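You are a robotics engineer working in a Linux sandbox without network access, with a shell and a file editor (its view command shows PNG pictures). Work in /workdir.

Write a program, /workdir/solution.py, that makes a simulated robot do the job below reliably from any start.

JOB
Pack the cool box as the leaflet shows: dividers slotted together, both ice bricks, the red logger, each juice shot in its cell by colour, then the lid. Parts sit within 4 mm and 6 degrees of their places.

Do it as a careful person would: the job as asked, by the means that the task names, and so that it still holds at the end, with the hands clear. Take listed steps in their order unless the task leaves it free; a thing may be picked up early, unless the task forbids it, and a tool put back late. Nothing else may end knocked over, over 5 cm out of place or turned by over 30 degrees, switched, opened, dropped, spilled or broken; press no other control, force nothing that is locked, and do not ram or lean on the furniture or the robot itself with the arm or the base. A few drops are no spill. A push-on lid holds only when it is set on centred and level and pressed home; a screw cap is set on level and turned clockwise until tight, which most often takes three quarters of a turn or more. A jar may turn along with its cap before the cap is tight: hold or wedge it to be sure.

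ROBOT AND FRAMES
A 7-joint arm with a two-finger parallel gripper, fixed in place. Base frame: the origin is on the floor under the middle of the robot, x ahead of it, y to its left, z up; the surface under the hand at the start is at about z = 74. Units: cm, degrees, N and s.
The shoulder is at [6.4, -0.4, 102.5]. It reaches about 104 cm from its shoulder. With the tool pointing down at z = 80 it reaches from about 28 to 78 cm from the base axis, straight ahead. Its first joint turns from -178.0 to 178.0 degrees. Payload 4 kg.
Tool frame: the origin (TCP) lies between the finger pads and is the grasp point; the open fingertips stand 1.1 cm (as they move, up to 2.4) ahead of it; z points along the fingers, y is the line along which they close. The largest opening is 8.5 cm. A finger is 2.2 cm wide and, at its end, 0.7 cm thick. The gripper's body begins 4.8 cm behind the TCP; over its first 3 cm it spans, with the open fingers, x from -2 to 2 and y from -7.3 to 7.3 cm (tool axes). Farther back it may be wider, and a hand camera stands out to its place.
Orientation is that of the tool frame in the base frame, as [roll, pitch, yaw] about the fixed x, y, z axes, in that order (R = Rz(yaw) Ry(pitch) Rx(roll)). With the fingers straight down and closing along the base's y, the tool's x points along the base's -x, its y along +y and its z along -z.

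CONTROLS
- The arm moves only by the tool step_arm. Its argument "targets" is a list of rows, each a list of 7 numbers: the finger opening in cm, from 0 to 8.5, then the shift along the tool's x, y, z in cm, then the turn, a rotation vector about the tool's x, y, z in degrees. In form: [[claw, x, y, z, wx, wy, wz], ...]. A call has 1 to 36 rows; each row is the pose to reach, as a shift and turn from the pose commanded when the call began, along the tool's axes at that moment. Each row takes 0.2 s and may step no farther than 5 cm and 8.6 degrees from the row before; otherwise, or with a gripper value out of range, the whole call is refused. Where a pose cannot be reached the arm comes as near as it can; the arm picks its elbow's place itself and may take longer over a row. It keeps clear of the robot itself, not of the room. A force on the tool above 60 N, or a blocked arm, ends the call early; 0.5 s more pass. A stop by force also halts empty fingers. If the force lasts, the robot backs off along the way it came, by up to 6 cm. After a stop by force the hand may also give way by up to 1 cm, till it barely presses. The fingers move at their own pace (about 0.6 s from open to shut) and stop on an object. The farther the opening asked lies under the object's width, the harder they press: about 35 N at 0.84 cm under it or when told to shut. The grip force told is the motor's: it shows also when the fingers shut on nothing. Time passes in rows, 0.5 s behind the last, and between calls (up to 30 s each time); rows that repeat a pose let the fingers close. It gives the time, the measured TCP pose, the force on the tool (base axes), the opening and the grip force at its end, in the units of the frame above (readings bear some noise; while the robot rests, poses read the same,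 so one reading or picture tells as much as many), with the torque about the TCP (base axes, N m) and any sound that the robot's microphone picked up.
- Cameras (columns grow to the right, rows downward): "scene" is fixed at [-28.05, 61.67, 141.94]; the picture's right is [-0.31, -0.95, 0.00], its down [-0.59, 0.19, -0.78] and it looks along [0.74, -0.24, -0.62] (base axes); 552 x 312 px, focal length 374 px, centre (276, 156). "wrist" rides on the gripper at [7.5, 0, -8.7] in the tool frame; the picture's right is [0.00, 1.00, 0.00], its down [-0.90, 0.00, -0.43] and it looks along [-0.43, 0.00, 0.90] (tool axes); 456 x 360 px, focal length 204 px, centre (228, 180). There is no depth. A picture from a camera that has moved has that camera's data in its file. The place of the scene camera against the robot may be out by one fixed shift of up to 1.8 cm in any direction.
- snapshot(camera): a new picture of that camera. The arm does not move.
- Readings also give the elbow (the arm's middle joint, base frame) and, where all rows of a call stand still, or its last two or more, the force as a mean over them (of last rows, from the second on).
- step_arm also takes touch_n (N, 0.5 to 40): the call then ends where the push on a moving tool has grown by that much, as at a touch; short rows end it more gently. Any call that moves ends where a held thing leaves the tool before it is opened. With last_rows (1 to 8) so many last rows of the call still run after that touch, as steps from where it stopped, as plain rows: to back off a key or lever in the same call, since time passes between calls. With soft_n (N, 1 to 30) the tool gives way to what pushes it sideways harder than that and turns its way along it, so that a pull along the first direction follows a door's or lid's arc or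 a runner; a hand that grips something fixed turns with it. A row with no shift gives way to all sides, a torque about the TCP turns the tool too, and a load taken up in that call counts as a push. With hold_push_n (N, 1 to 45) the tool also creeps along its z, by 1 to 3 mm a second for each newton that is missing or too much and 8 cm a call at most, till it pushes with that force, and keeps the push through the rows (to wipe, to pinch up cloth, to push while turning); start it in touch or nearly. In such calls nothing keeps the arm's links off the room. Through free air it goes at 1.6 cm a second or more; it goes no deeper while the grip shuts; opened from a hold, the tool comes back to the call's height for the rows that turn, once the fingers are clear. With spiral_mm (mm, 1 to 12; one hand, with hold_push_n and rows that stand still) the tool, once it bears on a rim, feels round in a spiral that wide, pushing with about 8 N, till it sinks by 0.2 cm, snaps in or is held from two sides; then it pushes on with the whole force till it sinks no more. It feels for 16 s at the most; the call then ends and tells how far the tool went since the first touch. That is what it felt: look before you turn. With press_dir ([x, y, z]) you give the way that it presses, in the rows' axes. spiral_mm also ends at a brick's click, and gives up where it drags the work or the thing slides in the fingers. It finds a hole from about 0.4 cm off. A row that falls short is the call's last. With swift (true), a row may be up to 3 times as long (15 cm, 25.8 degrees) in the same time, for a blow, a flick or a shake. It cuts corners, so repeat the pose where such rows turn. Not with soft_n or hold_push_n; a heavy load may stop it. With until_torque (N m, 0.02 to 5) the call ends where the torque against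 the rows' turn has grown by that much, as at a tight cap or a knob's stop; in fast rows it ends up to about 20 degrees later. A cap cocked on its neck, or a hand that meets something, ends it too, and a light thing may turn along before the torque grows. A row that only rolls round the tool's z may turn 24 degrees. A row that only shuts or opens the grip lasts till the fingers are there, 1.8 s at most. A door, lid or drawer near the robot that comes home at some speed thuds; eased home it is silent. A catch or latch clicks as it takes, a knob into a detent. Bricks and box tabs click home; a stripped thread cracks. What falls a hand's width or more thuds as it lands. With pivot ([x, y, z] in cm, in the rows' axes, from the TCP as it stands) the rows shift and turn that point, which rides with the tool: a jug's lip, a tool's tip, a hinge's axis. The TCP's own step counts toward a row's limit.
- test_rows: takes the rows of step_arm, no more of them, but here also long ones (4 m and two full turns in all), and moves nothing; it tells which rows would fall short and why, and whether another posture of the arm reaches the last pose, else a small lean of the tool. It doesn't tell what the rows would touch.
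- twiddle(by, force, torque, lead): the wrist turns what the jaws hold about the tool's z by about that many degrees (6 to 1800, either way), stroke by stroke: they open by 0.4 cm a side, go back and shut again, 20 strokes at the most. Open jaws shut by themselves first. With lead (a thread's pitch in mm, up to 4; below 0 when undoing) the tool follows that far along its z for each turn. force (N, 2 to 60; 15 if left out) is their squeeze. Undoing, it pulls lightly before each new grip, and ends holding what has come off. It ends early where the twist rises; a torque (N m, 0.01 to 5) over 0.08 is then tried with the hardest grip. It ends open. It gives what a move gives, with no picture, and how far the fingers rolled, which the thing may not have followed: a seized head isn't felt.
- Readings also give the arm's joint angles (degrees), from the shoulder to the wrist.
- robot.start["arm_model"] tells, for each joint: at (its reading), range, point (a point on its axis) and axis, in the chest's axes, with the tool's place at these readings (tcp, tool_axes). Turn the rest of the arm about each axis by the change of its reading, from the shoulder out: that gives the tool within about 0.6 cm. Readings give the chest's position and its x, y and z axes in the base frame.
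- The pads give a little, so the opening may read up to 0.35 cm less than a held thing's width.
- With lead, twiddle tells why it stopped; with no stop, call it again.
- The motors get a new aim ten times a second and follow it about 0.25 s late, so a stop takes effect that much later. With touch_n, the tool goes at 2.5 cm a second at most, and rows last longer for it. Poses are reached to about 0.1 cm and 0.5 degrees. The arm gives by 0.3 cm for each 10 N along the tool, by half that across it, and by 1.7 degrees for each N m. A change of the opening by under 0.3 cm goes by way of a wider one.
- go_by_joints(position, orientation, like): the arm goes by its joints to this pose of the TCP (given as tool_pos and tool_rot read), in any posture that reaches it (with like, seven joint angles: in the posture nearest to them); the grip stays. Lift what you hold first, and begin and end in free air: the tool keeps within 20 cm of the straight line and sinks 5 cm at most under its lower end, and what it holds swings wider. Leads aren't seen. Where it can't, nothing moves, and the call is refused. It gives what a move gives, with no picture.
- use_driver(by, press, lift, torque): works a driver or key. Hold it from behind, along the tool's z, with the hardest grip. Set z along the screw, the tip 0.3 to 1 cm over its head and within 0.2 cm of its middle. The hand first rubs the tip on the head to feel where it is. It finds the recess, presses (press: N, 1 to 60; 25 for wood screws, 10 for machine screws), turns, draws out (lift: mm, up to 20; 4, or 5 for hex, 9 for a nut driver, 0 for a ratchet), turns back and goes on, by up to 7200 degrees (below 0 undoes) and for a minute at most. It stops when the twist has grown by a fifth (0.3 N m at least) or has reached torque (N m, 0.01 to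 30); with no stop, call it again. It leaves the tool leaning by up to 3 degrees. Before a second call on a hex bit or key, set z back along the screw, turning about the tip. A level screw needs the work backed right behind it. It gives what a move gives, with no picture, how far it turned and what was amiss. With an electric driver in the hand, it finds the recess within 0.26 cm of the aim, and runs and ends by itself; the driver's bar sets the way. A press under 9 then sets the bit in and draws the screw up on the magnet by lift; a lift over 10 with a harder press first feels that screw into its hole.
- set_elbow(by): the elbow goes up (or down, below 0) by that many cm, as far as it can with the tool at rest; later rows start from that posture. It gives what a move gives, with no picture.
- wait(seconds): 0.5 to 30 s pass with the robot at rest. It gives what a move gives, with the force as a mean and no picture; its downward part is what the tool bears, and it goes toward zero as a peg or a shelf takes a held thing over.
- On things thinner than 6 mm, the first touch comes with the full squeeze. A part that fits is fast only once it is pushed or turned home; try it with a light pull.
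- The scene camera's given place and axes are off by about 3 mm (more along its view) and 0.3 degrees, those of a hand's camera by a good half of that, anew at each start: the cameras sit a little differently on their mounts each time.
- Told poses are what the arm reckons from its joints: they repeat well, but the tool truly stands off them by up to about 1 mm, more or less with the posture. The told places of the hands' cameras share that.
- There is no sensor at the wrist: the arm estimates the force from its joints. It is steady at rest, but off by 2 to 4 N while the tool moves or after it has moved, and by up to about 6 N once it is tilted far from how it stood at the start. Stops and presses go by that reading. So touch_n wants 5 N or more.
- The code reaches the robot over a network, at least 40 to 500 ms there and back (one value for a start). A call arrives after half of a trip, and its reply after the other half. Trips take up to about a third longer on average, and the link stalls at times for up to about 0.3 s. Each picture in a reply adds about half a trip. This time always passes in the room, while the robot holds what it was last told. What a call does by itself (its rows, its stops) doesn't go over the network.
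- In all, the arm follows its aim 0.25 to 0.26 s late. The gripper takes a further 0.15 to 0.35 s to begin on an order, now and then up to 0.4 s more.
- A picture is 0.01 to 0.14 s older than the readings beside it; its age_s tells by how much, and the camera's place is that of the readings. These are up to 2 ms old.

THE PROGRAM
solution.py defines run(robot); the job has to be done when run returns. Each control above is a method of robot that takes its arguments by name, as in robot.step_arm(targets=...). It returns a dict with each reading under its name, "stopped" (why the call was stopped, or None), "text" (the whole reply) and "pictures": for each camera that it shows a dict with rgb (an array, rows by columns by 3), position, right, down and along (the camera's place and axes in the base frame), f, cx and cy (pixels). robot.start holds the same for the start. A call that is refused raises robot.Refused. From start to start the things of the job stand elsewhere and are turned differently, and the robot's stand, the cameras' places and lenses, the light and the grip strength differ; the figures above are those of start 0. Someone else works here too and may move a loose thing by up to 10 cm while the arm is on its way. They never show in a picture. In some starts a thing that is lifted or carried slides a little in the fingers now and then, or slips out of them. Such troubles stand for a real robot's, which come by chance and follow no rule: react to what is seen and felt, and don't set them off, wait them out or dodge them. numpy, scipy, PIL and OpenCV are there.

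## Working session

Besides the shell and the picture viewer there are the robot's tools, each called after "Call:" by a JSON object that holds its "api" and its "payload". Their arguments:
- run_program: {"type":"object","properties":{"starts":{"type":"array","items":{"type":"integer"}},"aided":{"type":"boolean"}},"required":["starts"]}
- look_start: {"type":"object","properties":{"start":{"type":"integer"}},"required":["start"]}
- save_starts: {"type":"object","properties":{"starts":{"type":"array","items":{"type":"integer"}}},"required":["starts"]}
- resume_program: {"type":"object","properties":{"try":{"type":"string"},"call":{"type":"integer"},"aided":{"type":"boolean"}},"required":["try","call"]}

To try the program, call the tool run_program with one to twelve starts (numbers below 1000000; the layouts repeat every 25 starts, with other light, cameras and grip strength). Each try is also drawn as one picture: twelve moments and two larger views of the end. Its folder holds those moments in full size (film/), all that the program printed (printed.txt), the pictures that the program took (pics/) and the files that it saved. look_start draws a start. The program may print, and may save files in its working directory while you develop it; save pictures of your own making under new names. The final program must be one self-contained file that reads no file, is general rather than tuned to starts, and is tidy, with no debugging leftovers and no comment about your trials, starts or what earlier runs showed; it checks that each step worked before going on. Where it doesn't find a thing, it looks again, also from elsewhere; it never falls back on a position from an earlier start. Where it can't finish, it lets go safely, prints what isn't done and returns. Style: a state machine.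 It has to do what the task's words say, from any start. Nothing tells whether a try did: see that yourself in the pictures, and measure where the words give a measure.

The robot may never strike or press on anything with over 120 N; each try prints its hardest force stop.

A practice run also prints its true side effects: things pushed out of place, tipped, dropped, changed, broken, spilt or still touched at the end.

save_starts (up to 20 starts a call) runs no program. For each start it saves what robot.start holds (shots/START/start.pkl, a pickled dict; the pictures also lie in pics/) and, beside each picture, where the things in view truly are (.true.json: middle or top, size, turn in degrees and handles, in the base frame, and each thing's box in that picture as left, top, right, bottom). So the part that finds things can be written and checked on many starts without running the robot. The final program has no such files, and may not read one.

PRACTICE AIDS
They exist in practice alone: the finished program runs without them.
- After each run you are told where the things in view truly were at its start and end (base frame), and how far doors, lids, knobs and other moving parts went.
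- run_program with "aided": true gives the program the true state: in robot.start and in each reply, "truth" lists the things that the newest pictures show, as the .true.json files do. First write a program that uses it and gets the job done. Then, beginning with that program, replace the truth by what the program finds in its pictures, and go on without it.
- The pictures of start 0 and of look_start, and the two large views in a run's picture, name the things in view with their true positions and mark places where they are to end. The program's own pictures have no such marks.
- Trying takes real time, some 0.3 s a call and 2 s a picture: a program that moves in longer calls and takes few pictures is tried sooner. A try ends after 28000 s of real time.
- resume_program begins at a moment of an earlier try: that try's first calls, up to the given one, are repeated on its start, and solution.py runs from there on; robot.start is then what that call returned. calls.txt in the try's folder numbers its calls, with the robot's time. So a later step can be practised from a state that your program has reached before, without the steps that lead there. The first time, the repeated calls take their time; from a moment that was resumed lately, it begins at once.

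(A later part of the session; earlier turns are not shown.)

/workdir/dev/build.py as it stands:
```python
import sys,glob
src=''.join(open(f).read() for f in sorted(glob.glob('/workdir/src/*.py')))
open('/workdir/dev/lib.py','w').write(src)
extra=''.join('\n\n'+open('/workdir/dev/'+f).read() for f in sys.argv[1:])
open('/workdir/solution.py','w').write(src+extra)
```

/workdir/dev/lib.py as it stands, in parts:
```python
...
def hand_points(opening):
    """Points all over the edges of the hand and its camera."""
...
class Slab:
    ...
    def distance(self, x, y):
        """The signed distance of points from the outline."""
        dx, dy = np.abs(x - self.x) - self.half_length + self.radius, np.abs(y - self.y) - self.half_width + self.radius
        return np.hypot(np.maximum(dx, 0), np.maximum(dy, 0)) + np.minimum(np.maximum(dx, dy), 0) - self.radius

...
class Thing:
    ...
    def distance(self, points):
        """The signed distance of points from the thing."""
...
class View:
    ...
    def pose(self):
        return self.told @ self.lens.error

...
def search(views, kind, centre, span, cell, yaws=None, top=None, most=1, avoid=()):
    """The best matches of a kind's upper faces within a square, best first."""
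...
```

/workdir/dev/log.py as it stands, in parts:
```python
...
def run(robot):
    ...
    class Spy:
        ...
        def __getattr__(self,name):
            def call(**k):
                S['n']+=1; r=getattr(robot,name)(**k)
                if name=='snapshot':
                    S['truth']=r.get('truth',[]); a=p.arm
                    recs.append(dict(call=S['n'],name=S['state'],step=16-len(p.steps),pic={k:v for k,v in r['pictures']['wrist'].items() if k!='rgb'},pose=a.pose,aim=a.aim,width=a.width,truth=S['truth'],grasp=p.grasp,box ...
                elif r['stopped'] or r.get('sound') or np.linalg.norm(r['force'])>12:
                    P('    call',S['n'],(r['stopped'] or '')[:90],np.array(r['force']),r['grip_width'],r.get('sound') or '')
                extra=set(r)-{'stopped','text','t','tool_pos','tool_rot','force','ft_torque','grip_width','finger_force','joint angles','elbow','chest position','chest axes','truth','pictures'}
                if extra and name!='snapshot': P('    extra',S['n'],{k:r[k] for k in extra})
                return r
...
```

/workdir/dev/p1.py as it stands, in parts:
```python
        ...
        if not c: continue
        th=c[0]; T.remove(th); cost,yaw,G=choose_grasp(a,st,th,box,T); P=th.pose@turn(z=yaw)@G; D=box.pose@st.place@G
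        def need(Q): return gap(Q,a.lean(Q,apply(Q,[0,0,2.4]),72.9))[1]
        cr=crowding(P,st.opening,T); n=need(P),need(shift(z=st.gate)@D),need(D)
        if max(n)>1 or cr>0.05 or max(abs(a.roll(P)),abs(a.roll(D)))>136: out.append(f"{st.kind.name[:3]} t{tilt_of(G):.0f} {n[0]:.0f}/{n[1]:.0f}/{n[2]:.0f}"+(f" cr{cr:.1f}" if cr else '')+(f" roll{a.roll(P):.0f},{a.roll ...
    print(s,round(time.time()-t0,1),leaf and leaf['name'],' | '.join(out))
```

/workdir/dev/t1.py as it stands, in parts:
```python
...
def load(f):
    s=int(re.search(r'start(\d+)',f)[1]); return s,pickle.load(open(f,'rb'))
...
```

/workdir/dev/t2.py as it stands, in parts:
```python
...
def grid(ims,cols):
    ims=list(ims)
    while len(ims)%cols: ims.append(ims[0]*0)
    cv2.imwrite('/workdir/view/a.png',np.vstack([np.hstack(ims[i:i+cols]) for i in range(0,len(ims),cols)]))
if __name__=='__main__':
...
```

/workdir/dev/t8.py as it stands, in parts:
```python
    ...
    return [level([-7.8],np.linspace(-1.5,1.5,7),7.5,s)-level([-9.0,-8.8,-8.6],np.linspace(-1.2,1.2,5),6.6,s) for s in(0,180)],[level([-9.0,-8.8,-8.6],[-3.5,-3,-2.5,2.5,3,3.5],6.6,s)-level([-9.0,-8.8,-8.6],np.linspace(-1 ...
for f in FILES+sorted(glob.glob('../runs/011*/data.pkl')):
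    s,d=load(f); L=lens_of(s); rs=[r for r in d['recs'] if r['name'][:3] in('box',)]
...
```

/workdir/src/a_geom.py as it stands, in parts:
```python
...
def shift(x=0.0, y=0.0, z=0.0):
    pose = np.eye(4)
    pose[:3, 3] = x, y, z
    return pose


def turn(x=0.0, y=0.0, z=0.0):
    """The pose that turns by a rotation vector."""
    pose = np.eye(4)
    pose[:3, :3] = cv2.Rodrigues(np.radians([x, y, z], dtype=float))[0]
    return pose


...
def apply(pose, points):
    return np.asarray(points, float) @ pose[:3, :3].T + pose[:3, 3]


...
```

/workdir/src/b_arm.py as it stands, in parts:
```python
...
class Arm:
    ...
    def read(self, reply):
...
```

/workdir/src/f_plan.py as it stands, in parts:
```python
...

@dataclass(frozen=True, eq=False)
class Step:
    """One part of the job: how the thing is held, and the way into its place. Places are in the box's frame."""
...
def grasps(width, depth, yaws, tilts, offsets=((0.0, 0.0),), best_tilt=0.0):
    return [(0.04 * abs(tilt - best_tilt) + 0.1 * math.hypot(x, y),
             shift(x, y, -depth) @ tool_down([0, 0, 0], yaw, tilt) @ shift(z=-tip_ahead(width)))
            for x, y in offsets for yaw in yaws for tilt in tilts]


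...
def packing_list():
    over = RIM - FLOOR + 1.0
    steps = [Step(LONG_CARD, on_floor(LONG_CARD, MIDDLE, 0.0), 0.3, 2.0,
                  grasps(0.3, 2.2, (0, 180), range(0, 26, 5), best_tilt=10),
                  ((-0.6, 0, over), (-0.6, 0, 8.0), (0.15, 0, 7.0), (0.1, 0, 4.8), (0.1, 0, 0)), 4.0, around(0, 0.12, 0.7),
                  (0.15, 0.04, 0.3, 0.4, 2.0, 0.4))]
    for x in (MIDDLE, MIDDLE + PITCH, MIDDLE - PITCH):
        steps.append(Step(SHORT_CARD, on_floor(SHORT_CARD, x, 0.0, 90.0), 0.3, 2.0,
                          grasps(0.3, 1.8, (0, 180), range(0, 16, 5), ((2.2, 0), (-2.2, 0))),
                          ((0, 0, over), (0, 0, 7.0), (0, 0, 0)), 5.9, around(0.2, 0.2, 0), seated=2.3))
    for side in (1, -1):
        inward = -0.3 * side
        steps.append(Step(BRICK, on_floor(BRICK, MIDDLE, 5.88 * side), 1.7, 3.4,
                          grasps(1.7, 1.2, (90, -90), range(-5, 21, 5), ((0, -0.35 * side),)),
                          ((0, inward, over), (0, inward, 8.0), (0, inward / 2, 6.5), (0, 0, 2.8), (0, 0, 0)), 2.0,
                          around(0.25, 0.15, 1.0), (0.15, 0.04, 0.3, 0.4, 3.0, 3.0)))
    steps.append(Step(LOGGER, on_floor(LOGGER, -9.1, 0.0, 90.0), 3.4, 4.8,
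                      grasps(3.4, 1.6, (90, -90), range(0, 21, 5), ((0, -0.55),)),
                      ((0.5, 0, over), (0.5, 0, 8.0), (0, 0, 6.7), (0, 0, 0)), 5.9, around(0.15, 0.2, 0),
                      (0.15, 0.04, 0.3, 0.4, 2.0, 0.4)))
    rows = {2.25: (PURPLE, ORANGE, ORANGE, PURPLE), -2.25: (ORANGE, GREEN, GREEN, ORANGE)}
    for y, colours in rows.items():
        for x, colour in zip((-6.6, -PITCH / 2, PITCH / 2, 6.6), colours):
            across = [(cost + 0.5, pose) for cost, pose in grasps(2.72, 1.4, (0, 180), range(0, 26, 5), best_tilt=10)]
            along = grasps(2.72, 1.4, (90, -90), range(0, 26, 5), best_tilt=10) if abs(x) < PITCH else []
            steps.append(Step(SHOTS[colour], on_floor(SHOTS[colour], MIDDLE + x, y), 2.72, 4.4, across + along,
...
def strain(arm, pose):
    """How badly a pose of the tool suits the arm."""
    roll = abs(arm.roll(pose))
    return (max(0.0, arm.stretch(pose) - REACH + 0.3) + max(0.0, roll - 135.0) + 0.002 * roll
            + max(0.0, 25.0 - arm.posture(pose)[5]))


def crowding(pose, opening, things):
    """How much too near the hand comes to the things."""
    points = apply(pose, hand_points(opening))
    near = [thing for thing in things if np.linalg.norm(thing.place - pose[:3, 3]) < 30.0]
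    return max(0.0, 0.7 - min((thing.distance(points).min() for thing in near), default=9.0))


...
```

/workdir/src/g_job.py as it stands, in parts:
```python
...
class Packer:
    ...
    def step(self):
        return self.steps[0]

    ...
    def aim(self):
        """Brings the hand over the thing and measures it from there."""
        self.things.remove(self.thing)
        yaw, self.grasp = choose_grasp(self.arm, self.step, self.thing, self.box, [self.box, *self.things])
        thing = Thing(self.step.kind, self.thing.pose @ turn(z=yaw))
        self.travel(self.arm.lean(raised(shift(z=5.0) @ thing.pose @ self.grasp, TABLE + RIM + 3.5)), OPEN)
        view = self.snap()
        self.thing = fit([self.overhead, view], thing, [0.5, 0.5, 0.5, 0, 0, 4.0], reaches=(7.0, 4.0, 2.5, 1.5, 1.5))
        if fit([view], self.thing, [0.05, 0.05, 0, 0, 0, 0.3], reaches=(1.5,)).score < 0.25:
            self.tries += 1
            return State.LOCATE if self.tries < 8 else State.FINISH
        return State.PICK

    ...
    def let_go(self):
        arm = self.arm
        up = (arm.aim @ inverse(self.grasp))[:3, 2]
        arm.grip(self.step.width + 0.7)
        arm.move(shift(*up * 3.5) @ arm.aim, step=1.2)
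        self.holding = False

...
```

```bash
cd /workdir && cut -c1-190 runs/016_start7/log.txt | head -230
```

```text
SURVEY 0 long divider call 0 t 0.0
    extra 1 {"joints allow a turn about the tool's z of": [180.0, -160.0]}
    extra 2 {"joints allow a turn about the tool's z of": [170.0, -170.0], 'mean force': [-0.66, 0.83, 0.73]}
    extra 4 {"joints allow a turn about the tool's z of": [170.0, -170.0], 'mean force': [0.32, 0.23, -1.08]}
    extra 6 {"joints allow a turn about the tool's z of": [170.0, -170.0], 'mean force': [1.08, -0.19, -1.21]}
      search cool box 0.83[50.39 41.98]
    extra 8 {"joints allow a turn about the tool's z of": [170.0, -170.0], 'mean force': [-0.53, -0.15, -0.46]}
    extra 10 {"joints allow a turn about the tool's z of": [170.0, -170.0], 'mean force': [1.44, 0.15, -0.45]}
    extra 12 {"joints allow a turn about the tool's z of": [290.0, -120.0], 'mean force': [-0.18, -0.82, -0.48]}
    extra 14 {"joints allow a turn about the tool's z of": [220.0, -220.0], 'mean force': [1.38, 0.77, 0.21]}
    extra 16 {"joints allow a turn about the tool's z of": [120.0, -280.0], 'mean force': [0.04, 0.77, 0.08]}
      fit cool box 0.57 d[ 0.04  0.   -0.  ][ 0.    0.   -0.81] err[ 0.02 -0.01 -0.  ] yaw0.3 tilt0.0/0
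      search long divi 0.55[21.16 55.95]
      search short div 0.56[14.41 56.95] 0.46[12.16 54.2 ] 0.46[23.41 49.45]
      search ice brick 0.73[70.16 27.95] 0.72[65.91 23.95]
      search logger 0.55[34.66 34.2 ]
      search purple ju 0.85[53.66 15.95] 0.84[69.16  3.7 ]
      search orange ju 0.86[58.91 20.95] 0.85[57.66 11.95] 0.85[54.91 24.95] 0.82[77.41  3.2 ]
      search green jui 0.86[64.41 13.95] 0.85[49.91 19.95]
      search lid 0.86[33.91 64.7 ]
CHOOSE 0 long divider call 17 t 34.3
LOCATE 0 long divider call 17 t 34.3
    extra 18 {"joints allow a turn about the tool's z of": [70.0, -230.0]}
      search long divi 0.75[21.16 56.27]
AIM 0 long divider call 19 t 50.2
    extra 20 {"joints allow a turn about the tool's z of": [70.0, -230.0]}
    extra 21 {"joints allow a turn about the tool's z of": [280.0, -140.0]}
      fit long divi 0.60 d[0.17 0.08 0.2 ][-0.   -0.   -0.39] err[0.12 0.07 0.2 ] yaw0.3 tilt0.0/0
      fit long divi 0.69 d[-0.01 -0.    0.  ][-0.   -0.    0.05] err[0.11 0.07 0.2 ] yaw0.3 tilt0.0/0
PICK 0 long divider call 22 t 56.8
    extra 23 {"joints allow a turn about the tool's z of": [280.0, -140.0], 'mean force': [-0.36, 0.75, 1.69]}
    extra 24 {"joints allow a turn about the tool's z of": [280.0, -140.0]}
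    extra 25 {"joints allow a turn about the tool's z of": [290.0, -140.0]}
    extra 26 {"joints allow a turn about the tool's z of": [290.0, -140.0], 'mean force': [-0.58, 0.01, 0.56]}
    width 0.28 tilt 10 roll 70 lean 0.1
CARRY 0 long divider call 26 t 65.2
    extra 27 {"joints allow a turn about the tool's z of": [220.0, -200.0]}
ALIGN 0 long divider call 27 t 70.6
      fit long divi 0.96 d[ 0.01  0.   -0.43][-0.01  1.58 -0.04] err[ 0.   -0.02 -0.2 ] yaw-0.4 tilt1.6/0
      fit long divi 0.97 d[ 0.02  0.01 -0.44][-0.41  1.83 -0.06] err[ 0.   -0.04 -0.21] yaw-0.5 tilt1.9/0
      fit cool box 0.86 d[ 0.05  0.02 -0.  ][0.   0.   0.19] err[ 0.02 -0.01 -0.  ] yaw0.5 tilt0.0/0
    held err[-0.   -0.02 -0.2 ] yaw-0.4 tilt1.6/0 w 0.28
INSERT 0 long divider call 28 t 70.6
    extra 29 {"joints allow a turn about the tool's z of": [220.0, -200.0]}
    extra 30 {"joints allow a turn about the tool's z of": [220.0, -200.0]}
    extra 31 {"joints allow a turn about the tool's z of": [220.0, -200.0]}
    extra 32 {"joints allow a turn about the tool's z of": [220.0, -200.0]}
    extra 33 {"joints allow a turn about the tool's z of": [230.0, -200.0]}
    left 0.02 [-0.4  0.5  0.6] lean 0.1
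RELEASE 0 long divider call 33 t 82.0
    extra 34 {"joints allow a turn about the tool's z of": [230.0, -200.0], 'mean force': [-0.39, 0.41, 0.12]}
    extra 35 {"joints allow a turn about the tool's z of": [220.0, -200.0]}
CHECK 0 long divider call 35 t 84.8
    extra 36 {"joints allow a turn about the tool's z of": [220.0, -200.0]}
    extra 37 {"joints allow a turn about the tool's z of": [220.0, -220.0], 'mean force': [0.74, 0.48, -0.22]}
    extra 39 {"joints allow a turn about the tool's z of": [230.0, -230.0], 'mean force': [-0.35, 2.0, -0.41]}
      fit cool box 0.71 d[ 0.08 -0.04 -0.  ][-0.    0.    0.05] err[-0.04 -0.03 -0.  ] yaw0.6 tilt0.0/0
    placed err[ 0.02 -0.01  0.  ] yaw-1.0 tilt0.0/0
CHOOSE 1 short divider call 40 t 90.2
LOCATE 1 short divider call 40 t 90.2
    extra 41 {"joints allow a turn about the tool's z of": [40.0, -230.0]}
      search short div 0.76[12.01 54.55] 0.72[14.25 57.27] 0.29[23.05 50.07]
AIM 1 short divider call 42 t 93.8
    extra 43 {"joints allow a turn about the tool's z of": [40.0, -230.0]}
    extra 44 {"joints allow a turn about the tool's z of": [260.0, -150.0]}
      fit short div 0.63 d[ 0.11 -0.03  0.07][ 0.   -0.    0.88] err[-0.06 -0.08  0.07] yaw-0.1 tilt0.0/0
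      fit short div 0.76 d[-0.02  0.    0.  ][-0.   -0.    0.03] err[-0.08 -0.07  0.07] yaw-0.0 tilt0.0/0
PICK 1 short divider call 45 t 98.8
    extra 46 {"joints allow a turn about the tool's z of": [260.0, -150.0], 'mean force': [-0.98, 0.7, -0.38]}
    extra 47 {"joints allow a turn about the tool's z of": [270.0, -150.0]}
    extra 48 {"joints allow a turn about the tool's z of": [270.0, -150.0]}
    extra 49 {"joints allow a turn about the tool's z of": [270.0, -150.0], 'mean force': [0.49, 2.29, 0.49]}
    width 0.28 tilt 0 roll 56 lean 0.1
CARRY 1 short divider call 49 t 107.1
    extra 50 {"joints allow a turn about the tool's z of": [150.0, -240.0]}
    extra 51 {"joints allow a turn about the tool's z of": [120.0, -270.0]}
ALIGN 1 short divider call 51 t 115.3
      fit cool box 0.71 d[-0.06 -0.06 -0.  ][-0.   -0.   -0.13] err[-0.1  -0.09 -0.  ] yaw0.4 tilt0.0/0
    held err[ 0.01 -0.06  0.05] yaw-0.2 tilt0.2/0 w 0.28
INSERT 1 short divider call 52 t 115.3
    extra 53 {"joints allow a turn about the tool's z of": [120.0, -270.0]}
    extra 54 {"joints allow a turn about the tool's z of": [120.0, -270.0]}
    extra 55 {"joints allow a turn about the tool's z of": [120.0, -280.0]}
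    left 0.08 [-0.6  0.6  2.9] lean 0.1
RELEASE 1 short divider call 55 t 125.0
    extra 56 {"joints allow a turn about the tool's z of": [120.0, -280.0], 'mean force': [-0.44, 0.17, 1.56]}
    extra 57 {"joints allow a turn about the tool's z of": [120.0, -270.0]}
CHECK 1 short divider call 57 t 127.7
    extra 58 {"joints allow a turn about the tool's z of": [120.0, -270.0]}
    extra 59 {"joints allow a turn about the tool's z of": [220.0, -220.0], 'mean force': [0.88, -0.58, -0.35]}
    extra 61 {"joints allow a turn about the tool's z of": [230.0, -230.0], 'mean force': [0.34, 1.11, 1.72]}
      fit cool box 0.72 d[ 0.07  0.04 -0.  ][-0.    0.    0.11] err[-0.02 -0.05 -0.  ] yaw0.5 tilt0.0/0
    placed err[0.1  0.06 0.  ] yaw0.0 tilt0.0/0
CHOOSE 2 short divider call 62 t 135.3
LOCATE 2 short divider call 62 t 135.3
    extra 63 {"joints allow a turn about the tool's z of": [40.0, -230.0]}
      search short div 0.74[11.85 54.55] 0.62[23.05 49.75]
AIM 2 short divider call 64 t 139.1
    extra 65 {"joints allow a turn about the tool's z of": [40.0, -230.0]}
    extra 66 {"joints allow a turn about the tool's z of": [260.0, -160.0]}
      fit short div 0.65 d[ 0.27 -0.02 -0.  ][ 0.   -0.    0.91] err[-0.03 -0.07 -0.  ] yaw-0.1 tilt0.0/0
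      fit short div 0.80 d[-0.03  0.    0.  ][ 0.   -0.   -0.08] err[-0.06 -0.07 -0.  ] yaw-0.1 tilt0.0/0
PICK 2 short divider call 67 t 143.9
    extra 68 {"joints allow a turn about the tool's z of": [260.0, -160.0], 'mean force': [0.43, 1.05, -1.54]}
    extra 69 {"joints allow a turn about the tool's z of": [270.0, -160.0]}
    extra 70 {"joints allow a turn about the tool's z of": [270.0, -160.0]}
    extra 71 {"joints allow a turn about the tool's z of": [270.0, -160.0], 'mean force': [-0.24, 0.92, 1.22]}
    width 0.28 tilt 0 roll 54 lean 0.1
CARRY 2 short divider call 71 t 152.1
    extra 72 {"joints allow a turn about the tool's z of": [140.0, -240.0]}
    extra 73 {"joints allow a turn about the tool's z of": [110.0, -260.0]}
ALIGN 2 short divider call 73 t 160.3
      fit cool box 0.81 d[ 0.07 -0.03 -0.  ][-0.   -0.   -0.04] err[ 0.05 -0.08 -0.  ] yaw0.5 tilt0.0/0
    held err[-0.02  0.01 -0.03] yaw0.4 tilt0.2/0 w 0.28
INSERT 2 short divider call 74 t 160.3
    extra 75 {"joints allow a turn about the tool's z of": [110.0, -260.0]}
    extra 76 {"joints allow a turn about the tool's z of": [110.0, -260.0]}
    extra 77 {"joints allow a turn about the tool's z of": [110.0, -270.0]}
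    left 0.01 [ 0.2 -0.1  0.8] lean 0.1
RELEASE 2 short divider call 77 t 169.9
    extra 78 {"joints allow a turn about the tool's z of": [110.0, -270.0], 'mean force': [0.09, -0.02, -0.62]}
    extra 79 {"joints allow a turn about the tool's z of": [110.0, -260.0]}
CHECK 2 short divider call 79 t 173.0
    extra 80 {"joints allow a turn about the tool's z of": [110.0, -260.0]}
    extra 81 {"joints allow a turn about the tool's z of": [210.0, -210.0], 'mean force': [0.29, -0.41, -0.71]}
    extra 83 {"joints allow a turn about the tool's z of": [220.0, -220.0], 'mean force': [0.23, 1.07, -0.29]}
      fit cool box 0.77 d[-0.08 -0.03 -0.  ][-0.    0.   -0.18] err[-0.1  -0.03 -0.  ] yaw0.3 tilt0.0/0
    placed err[-0.03  0.03  0.  ] yaw0.0 tilt0.0/0
CHOOSE 3 short divider call 84 t 180.3
LOCATE 3 short divider call 84 t 180.3
    extra 85 {"joints allow a turn about the tool's z of": [100.0, -240.0]}
      search short div 0.69[23.05 49.91]
AIM 3 short divider call 86 t 183.7
    extra 87 {"joints allow a turn about the tool's z of": [100.0, -230.0]}
    extra 88 {"joints allow a turn about the tool's z of": [290.0, -150.0]}
      fit short div 0.63 d[ 0.03 -0.05  0.04][ 0.    0.   -1.87] err[-0.02 -0.07  0.04] yaw0.4 tilt0.0/0
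      fit short div 0.80 d[-0.01 -0.   -0.  ][0.   0.   0.03] err[-0.02 -0.07  0.04] yaw0.4 tilt0.0/0
PICK 3 short divider call 89 t 189.0
    extra 90 {"joints allow a turn about the tool's z of": [290.0, -150.0], 'mean force': [0.86, 0.83, -0.14]}
    extra 91 {"joints allow a turn about the tool's z of": [280.0, -150.0]}
    extra 92 {"joints allow a turn about the tool's z of": [290.0, -150.0]}
    extra 93 {"joints allow a turn about the tool's z of": [290.0, -150.0], 'mean force': [-0.4, 1.48, 1.64]}
    width 0.28 tilt 0 roll 67 lean 0.1
CARRY 3 short divider call 93 t 197.5
    extra 94 {"joints allow a turn about the tool's z of": [160.0, -260.0]}
    extra 95 {"joints allow a turn about the tool's z of": [130.0, -280.0]}
ALIGN 3 short divider call 95 t 206.0
      fit cool box 0.70 d[-0.13 -0.05 -0.  ][-0.    0.   -0.15] err[-0.22 -0.08 -0.  ] yaw0.2 tilt0.0/0
    held err[-0.02 -0.06  0.07] yaw0.2 tilt0.1/0 w 0.28
INSERT 3 short divider call 96 t 206.0
    extra 97 {"joints allow a turn about the tool's z of": [130.0, -280.0]}
    extra 98 {"joints allow a turn about the tool's z of": [130.0, -280.0]}
    extra 99 {"joints allow a turn about the tool's z of": [130.0, -290.0]}
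    left 0.03 [-0.1  0.5  2.2] lean 0.1
RELEASE 3 short divider call 99 t 215.6
    extra 100 {"joints allow a turn about the tool's z of": [130.0, -290.0], 'mean force': [-0.3, 0.87, 0.87]}
    extra 101 {"joints allow a turn about the tool's z of": [130.0, -290.0]}
CHECK 3 short divider call 101 t 218.7
    extra 102 {"joints allow a turn about the tool's z of": [130.0, -280.0]}
    extra 103 {"joints allow a turn about the tool's z of": [220.0, -220.0], 'mean force': [0.18, 0.82, -0.86]}
    extra 105 {"joints allow a turn about the tool's z of": [230.0, -230.0], 'mean force': [-0.32, 1.22, 0.65]}
      fit cool box 0.70 d[ 0.15  0.04 -0.  ][-0.    0.    0.27] err[-0.07 -0.04 -0.  ] yaw0.4 tilt0.0/0
    placed err[0.23 0.08 0.  ] yaw0.0 tilt0.0/0
CHOOSE 4 ice brick call 106 t 226.1
LOCATE 4 ice brick call 106 t 226.1
    extra 107 {"joints allow a turn about the tool's z of": [210.0, -210.0]}
      search ice brick 0.88[70.48 28.27] 0.78[66.16 24.11]
AIM 4 ice brick call 108 t 229.0
    extra 109 {"joints allow a turn about the tool's z of": [210.0, -210.0]}
    extra 110 {"joints allow a turn about the tool's z of": [210.0, -160.0]}
      fit ice brick 0.96 d[0.05 0.03 0.07][ 0.   -0.   -0.71] err[-0.02 -0.01  0.07] yaw0.2 tilt0.0/0
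      fit ice brick 0.96 d[ 0.01  0.   -0.  ][-0.   -0.    0.02] err[-0.01 -0.01  0.07] yaw0.2 tilt0.0/0
PICK 4 ice brick call 111 t 233.6
    extra 112 {"joints allow a turn about the tool's z of": [210.0, -160.0], 'mean force': [0.91, -0.3, -0.82]}
    extra 113 {"joints allow a turn about the tool's z of": [210.0, -160.0]}
    extra 114 {"joints allow a turn about the tool's z of": [210.0, -160.0]}
    extra 115 {"joints allow a turn about the tool's z of": [210.0, -160.0], 'mean force': [-1.47, 1.2, 1.31]}
    width 1.68 tilt 5 roll 21 lean 0.1
CARRY 4 ice brick call 115 t 240.7
    extra 116 {"joints allow a turn about the tool's z of": [110.0, -280.0]}
ALIGN 4 ice brick call 116 t 245.8
      fit ice brick 0.93 d[ 0.   -0.09 -0.18][-0.49  0.39  0.1 ] err[-0.05 -0.03 -0.12] yaw-0.3 tilt0.6/0
      fit ice brick 0.93 d[ 0.04 -0.1  -0.19][-0.4   0.68  0.16] err[-0.04 -0.04 -0.13] yaw-0.2 tilt0.7/0
      fit cool box 0.75 d[ 0.05  0.01 -0.  ][ 0.   -0.   -0.12] err[-0.02 -0.03 -0.  ] yaw0.3 tilt0.0/0
    held err[-0.05 -0.03 -0.12] yaw-0.3 tilt0.6/0 w 1.68
INSERT 4 ice brick call 117 t 245.8
    extra 118 {"joints allow a turn about the tool's z of": [110.0, -280.0]}
    extra 119 {"joints allow a turn about the tool's z of": [110.0, -280.0]}
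    extra 120 {"joints allow a turn about the tool's z of": [110.0, -280.0]}
    extra 121 {"joints allow a turn about the tool's z of": [110.0, -290.0]}
    extra 122 {"joints allow a turn about the tool's z of": [110.0, -290.0]}
    left -0.04 [-0.3  0.4 -1.1] lean 0.1
RELEASE 4 ice brick call 122 t 257.1
    extra 123 {"joints allow a turn about the tool's z of": [110.0, -290.0], 'mean force': [-0.29, 0.31, 0.46]}
    extra 124 {"joints allow a turn about the tool's z of": [110.0, -280.0]}
CHECK 4 ice brick call 124 t 260.1
    extra 125 {"joints allow a turn about the tool's z of": [110.0, -280.0]}
    extra 126 {"joints allow a turn about the tool's z of": [220.0, -210.0], 'mean force': [-0.31, -0.54, -0.69]}
    extra 128 {"joints allow a turn about the tool's z of": [230.0, -230.0], 'mean force': [-0.12, 0.19, 0.95]}
      fit cool box 0.76 d[-0.05 -0.   -0.  ][0.   0.   0.02] err[-0.07 -0.03 -0.  ] yaw0.3 tilt0.0/0
    placed err[ 0.04 -0.03  0.  ] yaw0.0 tilt0.0/0
CHOOSE 5 ice brick call 129 t 267.5
LOCATE 5 ice brick call 129 t 267.5
    extra 130 {"joints allow a turn about the tool's z of": [220.0, -220.0]}
      search ice brick 0.87[66.16 24.11]
AIM 5 ice brick call 131 t 270.4
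    extra 132 {"joints allow a turn about the tool's z of": [220.0, -220.0]}
    extra 133 {"joints allow a turn about the tool's z of": [220.0, -160.0]}
      fit ice brick 0.96 d[0.03 0.02 0.03][-0.   -0.   -0.69] err[-0.07  0.04  0.03] yaw0.2 tilt0.0/0
      fit ice brick 0.96 d[ 0.01 -0.    0.  ][-0. -0.  0.] err[-0.07  0.04  0.03] yaw0.2 tilt0.0/0
PICK 5 ice brick call 134 t 275.1
    extra 135 {"joints allow a turn about the tool's z of": [220.0, -160.0], 'mean force': [-0.21, 0.42, 0.37]}
    extra 136 {"joints allow a turn about the tool's z of": [220.0, -170.0]}
    extra 137 {"joints allow a turn about the tool's z of": [220.0, -170.0]}
    extra 138 {"joints allow a turn about the tool's z of": [220.0, -170.0], 'mean force': [-1.03, 2.22, 0.23]}
    width 1.68 tilt 0 roll 23 lean 0.1
CARRY 5 ice brick call 138 t 281.9
    extra 139 {"joints allow a turn about the tool's z of": [120.0, -260.0]}
ALIGN 5 ice brick call 139 t 287.0
      fit ice brick 0.89 d[ 0.   -0.07 -0.12][-0.94  0.36 -0.22] err[-0.05 -0.02 -0.05] yaw0.3 tilt1.0/0
      fit ice brick 0.88 d[ 0.02 -0.07 -0.12][-0.93  0.49 -0.15] err[-0.04 -0.02 -0.05] yaw0.3 tilt1.1/0
      fit cool box 0.60 d[ 0.07 -0.04 -0.  ][-0.    0.   -0.09] err[-0.01 -0.07 -0.  ] yaw0.2 tilt0.0/0
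    held err[-0.05 -0.02 -0.05] yaw0.3 tilt1.0/0 w 1.68
INSERT 5 ice brick call 140 t 287.0
    extra 141 {"joints allow a turn about the tool's z of": [120.0, -260.0]}
    extra 142 {"joints allow a turn about the tool's z of": [120.0, -270.0]}
    extra 143 {"joints allow a turn about the tool's z of": [120.0, -270.0]}
    extra 144 {"joints allow a turn about the tool's z of": [120.0, -270.0]}
    extra 145 {"joints allow a turn about the tool's z of": [120.0, -270.0]}
    left -0.00 [-0.9  1.5  0.8] lean 0.2
```

```bash
cd /workdir && sed -i "s/'truth','pictures'}/'truth','pictures','mean force',\"joints allow a turn about the tool's z of\"}/" dev/log.py && grep -v extra runs/016_start7/log.txt | sed -n '/^CHOOSE 6/,$p' | cut -c1-170 | head -44
cat > dev/sh.py <<'EOF'
import sys,pickle,cv2,numpy as np,re,glob
# sh.py run regex cols scale [max] [skip]   (matches "call:step:state")
R=glob.glob(f'/workdir/runs/{sys.argv[1]}*')[0]; d=pickle.load(open(R+'/data.pkl','rb')); cols=int(sys.argv[3]); sc=float(sys.argv[4]); ims=[]
for i,r in enumerate(d['recs']):
    n=f"{r.get('call',i)}:{r.get('step','')}:{r['name']}"
    if re.search(sys.argv[2],n):
        im=r['pic']['rgb'][:,:,::-1] if 'rgb' in r['pic'] else cv2.imread(f"{R}/pics/{r['call']:03d}_wrist.png")
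        im=cv2.resize(im,None,fx=sc,fy=sc,interpolation=cv2.INTER_CUBIC if sc>1 else cv2.INTER_AREA).copy(); cv2.putText(im,n,(5,15),0,.5,(0,255,255),1); ims.append(im)
k=int(sys.argv[6]) if len(sys.argv)>6 else 0
ims=ims[k:k+(int(sys.argv[5]) if len(sys.argv)>5 else 16)]
while len(ims)%cols: ims.append(ims[0]*0)
cv2.imwrite('/workdir/view/a.png',np.vstack([np.hstack(ims[i:i+cols]) for i in range(0,len(ims),cols)]))
EOF
python3 dev/sh.py 016 ':6:' 2 1.5 4
```

```text
CHOOSE 6 logger call 152 t 308.5
LOCATE 6 logger call 152 t 308.5
      search logger 0.89[34.5  34.36]
AIM 6 logger call 154 t 311.1
      fit logger 0.98 d[ 0.09  0.04 -0.35][-0.  -0.  -0.1] err[-0.    0.09 -0.05] yaw-0.1 tilt0.0/0
      fit logger 0.94 d[ 0.02  0.   -0.  ][-0.    0.   -0.02] err[ 0.01  0.09 -0.05] yaw-0.1 tilt0.0/0
PICK 6 logger call 157 t 315.3
    width 3.4 tilt 15 roll 54 lean 0.3
CARRY 6 logger call 161 t 323.1
ALIGN 6 logger call 162 t 327.2
      fit logger 0.98 d[-0.03 -0.22  0.14][0.68 0.31 0.02] err[-0.06 -0.16  0.09] yaw-0.5 tilt0.8/0
      fit logger 0.96 d[-0.03 -0.25  0.2 ][0.85 0.35 0.02] err[-0.06 -0.18  0.15] yaw-0.5 tilt1.0/0
      fit cool box 0.88 d[ 0.07 -0.01 -0.  ][ 0.   -0.   -0.13] err[ 0.   -0.06 -0.  ] yaw0.3 tilt0.0/0
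    held err[ 0.16 -0.06  0.08] yaw-0.5 tilt0.8/0 w 3.4
INSERT 6 logger call 163 t 327.2
    call 167 stopped in row 18: the force on the tool changed by as much as was asked; the commanded po [ 0.   1.2 -1.9] 3.4 
    left 10.80 [-0.2  0.9 -0.6] lean 0.2
ALIGN 6 logger call 168 t 338.6
      fit logger 0.96 d[ 0.   -0.01 -0.09][ 0.22 -0.11 -0.02] err[-0.04 -0.12  0.01] yaw0.3 tilt0.1/0
      fit logger 0.93 d[-0.   -0.01 -0.09][ 0.24 -0.13 -0.07] err[-0.04 -0.12  0.01] yaw0.3 tilt0.1/0
      fit cool box 0.82 d[-0.06  0.02 -0.  ][ 0.   -0.    0.07] err[ 0.08 -0.06 -0.  ] yaw0.3 tilt0.0/0
    held err[ 0.12 -0.04  0.01] yaw0.3 tilt0.1/0 w 3.4
INSERT 6 logger call 169 t 338.6
    call 173 stopped in row 19: the force on the tool changed by as much as was asked; the commanded po [ 2.   0.8 -2.1] 3.4 
    left 10.89 [ 0.4  2.1 -0.9] lean 0.1
ALIGN 6 logger call 174 t 350.3
      fit logger 0.96 d[-0.01  0.   -0.02][ 0.24  0.03 -0.02] err[-0.07 -0.12 -0.03] yaw0.3 tilt0.4/0
      fit logger 0.98 d[-0.01  0.02 -0.02][ 0.1  -0.01  0.16] err[-0.07 -0.11 -0.04] yaw0.5 tilt0.2/0
      fit cool box 0.85 d[-0.18  0.04 -0.  ][ 0.   -0.   -0.04] err[ 0.04 -0.03 -0.  ] yaw0.3 tilt0.0/0
    held err[ 0.12 -0.07 -0.03] yaw0.3 tilt0.4/0 w 3.4
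INSERT 6 logger call 175 t 350.3
    call 179 stopped in row 19: the force on the tool changed by as much as was asked; the commanded po [0.4 0.7 0.2] 3.4 
    left 10.93 [ 0.2  1.1 -1.8] lean 0.2
ALIGN 6 logger call 180 t 362.0
      fit logger 1.00 d[ 0.01 -0.   -0.05][ 0.13 -0.09  0.2 ] err[ 0.   -0.14 -0.02] yaw0.5 tilt0.2/0
      fit logger 1.00 d[ 0.01  0.   -0.06][ 0.08 -0.08  0.45] err[ 0.   -0.14 -0.03] yaw0.7 tilt0.2/0
      fit cool box 0.96 d[ 0.04 -0.   -0.  ][ 0.  -0.  -0.1] err[ 0.08 -0.03 -0.  ] yaw0.2 tilt0.0/0
    held err[ 0.14  0.   -0.02] yaw0.5 tilt0.2/0 w 3.4
INSERT 6 logger call 181 t 362.0
    call 185 stopped in row 19: the force on the tool changed by as much as was asked; the commanded po [ 2.9  2.3 -1. ] 3.4 
    left 10.92 [-1.   0.5 -1.8] lean 0.1
ALIGN 6 logger call 186 t 373.9
      fit logger 1.00 d[ 0.01  0.02 -0.  ][-0.07 -0.04  0.  ] err[ 0.02 -0.16  0.02] yaw0.4 tilt0.1/1
      fit logger 1.00 d[ 0.02  0.03 -0.01][-0.1  -0.02 -0.01] err[ 0.02 -0.15  0.01] yaw0.4 tilt0.2/1[ WARN:0@0.018] global loadsave.cpp:275 findDecoder imread_('/workdir/runs/016_start7/pics/154_wrist.png'): can't open/read file: check file path/integrity
Traceback (most recent call last):
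  File "/workdir/dev/sh.py", line 8, in <module>
    im=cv2.resize(im,None,fx=sc,fy=sc,interpolation=cv2.INTER_CUBIC if sc>1 else cv2.INTER_AREA).copy(); cv2.putText(im,n,(5,15),0,.5,(0,255,255),1); ims.append(im)
       ~~~~~~~~~~^^^^^^^^^^^^^^^^^^^^^^^^^^^^^^^^^^^^^^^^^^^^^^^^^^^^^^^^^^^^^^^^^^^^^^^^^^^^^^^
cv2.error: OpenCV(4.12.0) /io/opencv/modules/imgproc/src/resize.cpp:4208: error: (-215:Assertion failed) !ssize.empty() in function 'resize'
```

View /workdir/view/a.png

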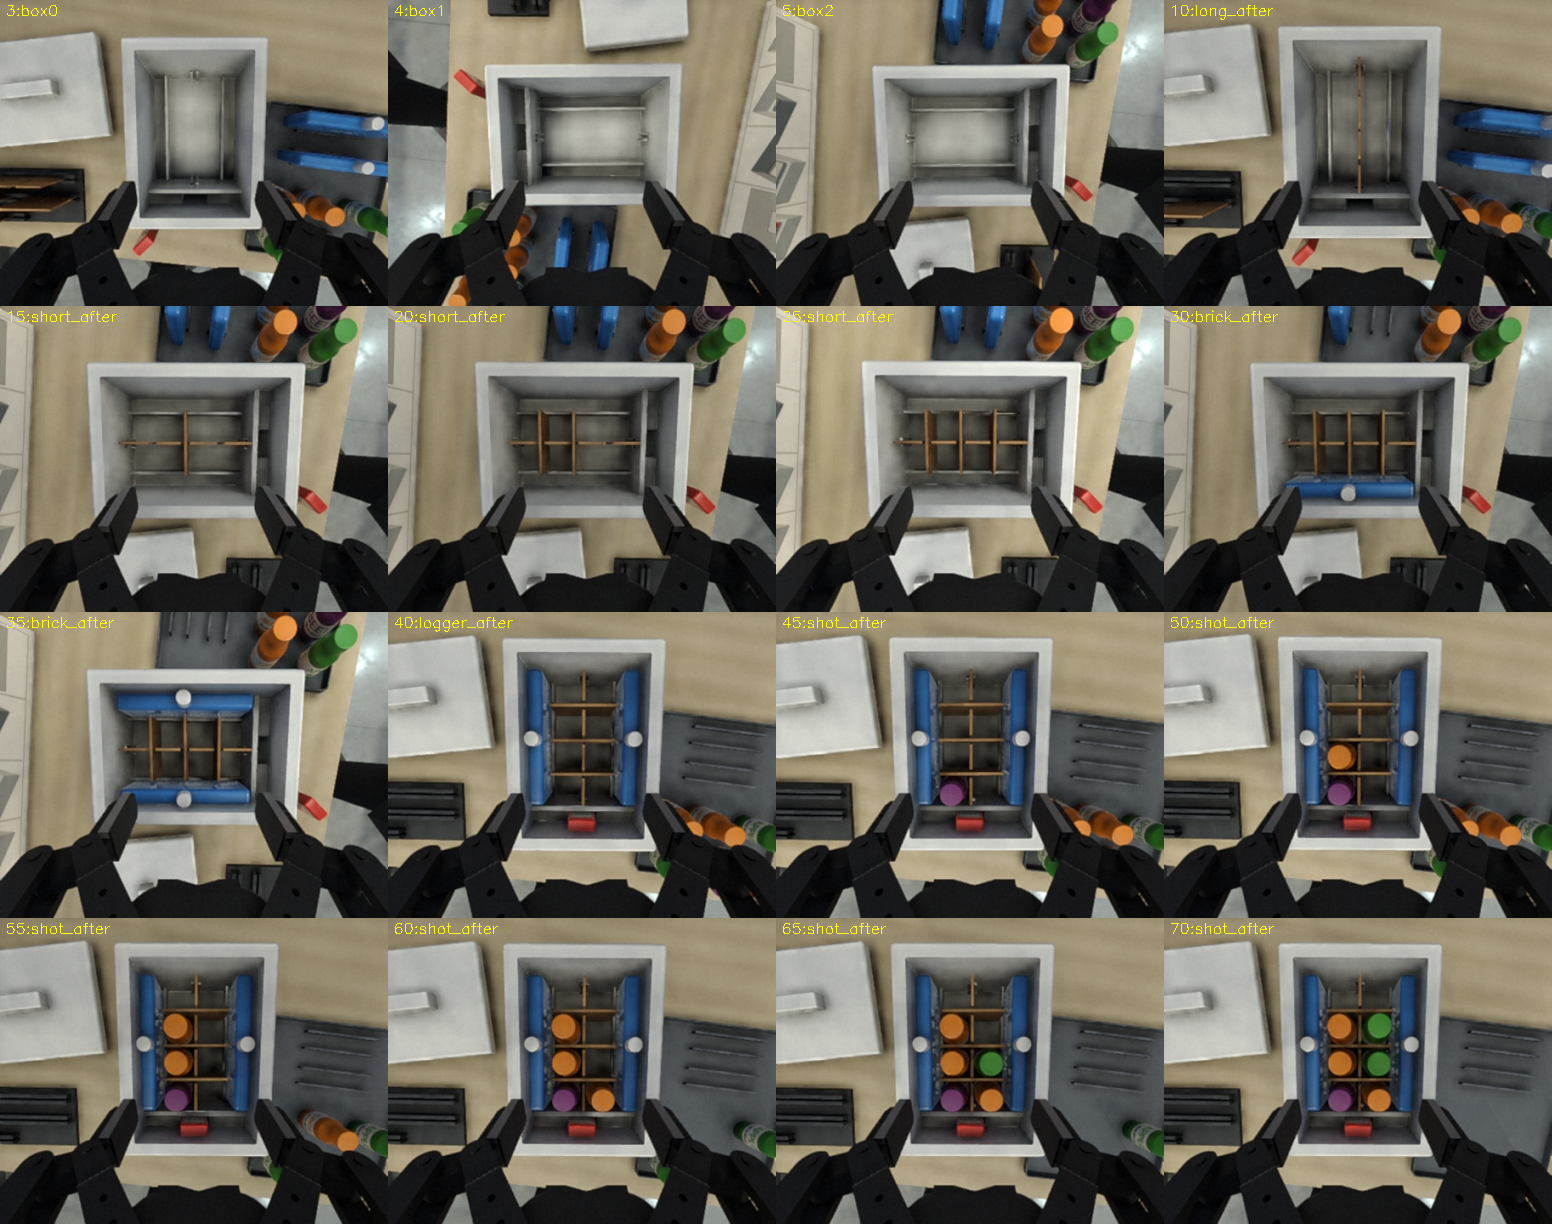

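```bash
cd /workdir && ls runs/016_start7/pics | grep png | tr '\n' ' '; grep snapshot runs/016_start7/calls.txt | cut -d' ' -f1 | tr '\n' ' '
```

```text
000_scene.png 000_wrist.png 004_wrist.png 006_wrist.png 009_wrist.png 012_wrist.png 014_wrist.png 017_wrist.png 020_wrist.png 022_wrist.png 025_wrist.png 029_wrist.png 037_wrist.png 050_wrist.png 052_wrist.png 055_wrist.png 059_wrist.png 068_wrist.png 078_wrist.png 081_wrist.png 083_wrist.png 087_wrist.png 096_wrist.png 105_wrist.png 108_wrist.png 110_wrist.png 113_wrist.png 122_wrist.png 131_wrist.png 133_wrist.png 136_wrist.png 139_wrist.png 146_wrist.png 157_wrist.png 159_wrist.png 161_wrist.png 165_wrist.png 171_wrist.png 182_wrist.png 185_wrist.png 187_wrist.png 190_wrist.png 197_wrist.png 203_wrist.png 210_wrist.png 216_wrist.png 223_wrist.png 229_wrist.png 236_wrist.png 242_wrist.png 249_wrist.png 255_wrist.png 3 5 7 9 11 13 15 17 19 22 28 38 40 42 45 52 60 62 64 67 74 82 84 86 89 96 104 106 108 111 117 127 129 131 134 140 150 152 154 157 163 169 175 181 187 193 199 205 211 217 
```

```bash
cd /workdir && python3 - <<'EOF'
p='src/f_plan.py'; s=open(p).read()
old=s[s.index("def crowding("):]
new='''def crowding(pose, opening, things, room):
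    """By how much the hand comes nearer to the things than it should."""
    points = apply(pose, hand_points(opening))
    near = [thing for thing in things if np.linalg.norm(thing.place - pose[:3, 3]) < 30.0]
    return max(0.0, room - min((thing.distance(points).min() for thing in near), default=room))


def choose_grasp(arm, step, thing, box, others):
    """The turn of the thing's frame and the grasp that suit the arm best at both ends and leave the hand room."""
    place = box.pose @ step.place
    options = []
    for cost, grasp in step.grasps:
        cost += strain(arm, place @ grasp) + 0.3 * strain(arm, place @ shift(z=step.route[0][2]) @ grasp)
        cost += 20.0 * crowding(place @ grasp, step.width + LOOSE, [box], 0.3)
        for yaw in range(0, 360, 15 if thing.kind.round else 180):
            pick = thing.pose @ turn(z=yaw) @ grasp
            options.append((cost + strain(arm, pick) + 0.3 * strain(arm, shift(z=8.0) @ pick), yaw, grasp))
    best = (math.inf,)
    for cost, yaw, grasp in sorted(options, key=lambda option: option[0]):
        if cost >= best[0]:
            break
        cost += 10.0 * crowding(thing.pose @ turn(z=yaw) @ grasp, step.opening, [box, *others], 0.6)
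        best = min(best, (cost, yaw, grasp), key=lambda option: option[0])
    return best[1:]
'''
s=s.replace(old,new)
s=s.replace('''@dataclass(frozen=True, eq=False)
class Step:''','''LOOSE = 0.7  # by this much the fingers open to let go


@dataclass(frozen=True, eq=False)
class Step:''')
s=s.replace("grasps(3.4, 1.6, (90, -90), range(0, 21, 5), ((0, -0.55),))","grasps(3.4, 1.5, (90, -90), range(-10, 21, 5), ((0, -0.6),))")
s=s.replace("(0.15, 0.04, 0.3, 0.4, 2.0, 0.4))]","(0.15, 0.04, 0.2, 0.3, 0.7, 0.3))]")
open(p,'w').write(s)
p='src/g_job.py'; s=open(p).read()
s=s.replace("self.step.width + 0.7","self.step.width + LOOSE").replace("[self.box, *self.things])","self.things)")
open(p,'w').write(s)
p='dev/p1.py'; s=open(p).read()
s=s.replace("cost,yaw,G=","yaw,G=").replace("cr=crowding(P,st.opening,T);","cr=crowding(P,st.opening,T,.6); c2=crowding(D,st.width+.7,[box],.3);").replace("or cr>0.05","or cr>0.05 or c2>.05").replace("""(f" cr{cr:.1f}" if cr else '')""","""(f" cr{cr:.1f}" if cr else '')+(f" pl{c2:.2f}" if c2 else '')""")
open(p,'w').write(s)
s=open('dev/sh.py').read()
s=s.replace('''cv2.imread(f"{R}/pics/{r['call']:03d}_wrist.png")''','''cv2.imread(sorted(glob.glob(R+'/pics/*_wrist.png'),key=lambda f:int(f.split('/')[-1].split('_')[0]))[i+1])''')
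open('dev/sh.py','w').write(s)
EOF
python3 dev/build.py log.py; cd dev; python3 p1.py
```

```text
0 2.3 None lid t45 3/0/0
1 2.1 None 
2 2.1 None sho t0 0/6/4
3 1.8 None sho t10 0/2/0 | lid t25 6/0/0
4 1.9 None 
5 1.9 None 
6 1.8 None 
7 1.4 None 
8 1.3 None 
9 1.5 None sho t0 0/4/2
10 1.3 None sho t15 0/2/0 | sho t10 0/10/8 | ice t20 0/2/1 | ice t20 0/5/5 | lid t30 5/0/0
11 1.4 None 
12 1.5 None log t0 0/0/0 cr0.9 pl0.05
13 1.7 None sho t5 0/7/5 | lid t30 5/0/0
14 1.8 None sho t0 0/5/3 | sho t0 0/12/11 | ice t5 0/5/4 | ice t15 0/5/4 | lid t10 4/0/0
15 2.0 None 
16 1.4 None sho t5 0/3/1 | log t10 0/0/0 roll-137,-8 | lid t25 4/0/0
17 1.3 None sho t10 0/5/3 | log t10 0/0/0 roll137,19
18 1.4 None 
19 1.9 None 
20 1.8 None sho t0 0/2/0 | sho t0 0/9/7 | ice t15 0/1/1 | ice t15 0/2/1
21 1.3 None sho t10 0/0/0 cr0.1
22 1.7 None 
23 1.9 grey cold tray 
24 1.8 None log t0 0/0/0 cr0.9 pl0.05
```

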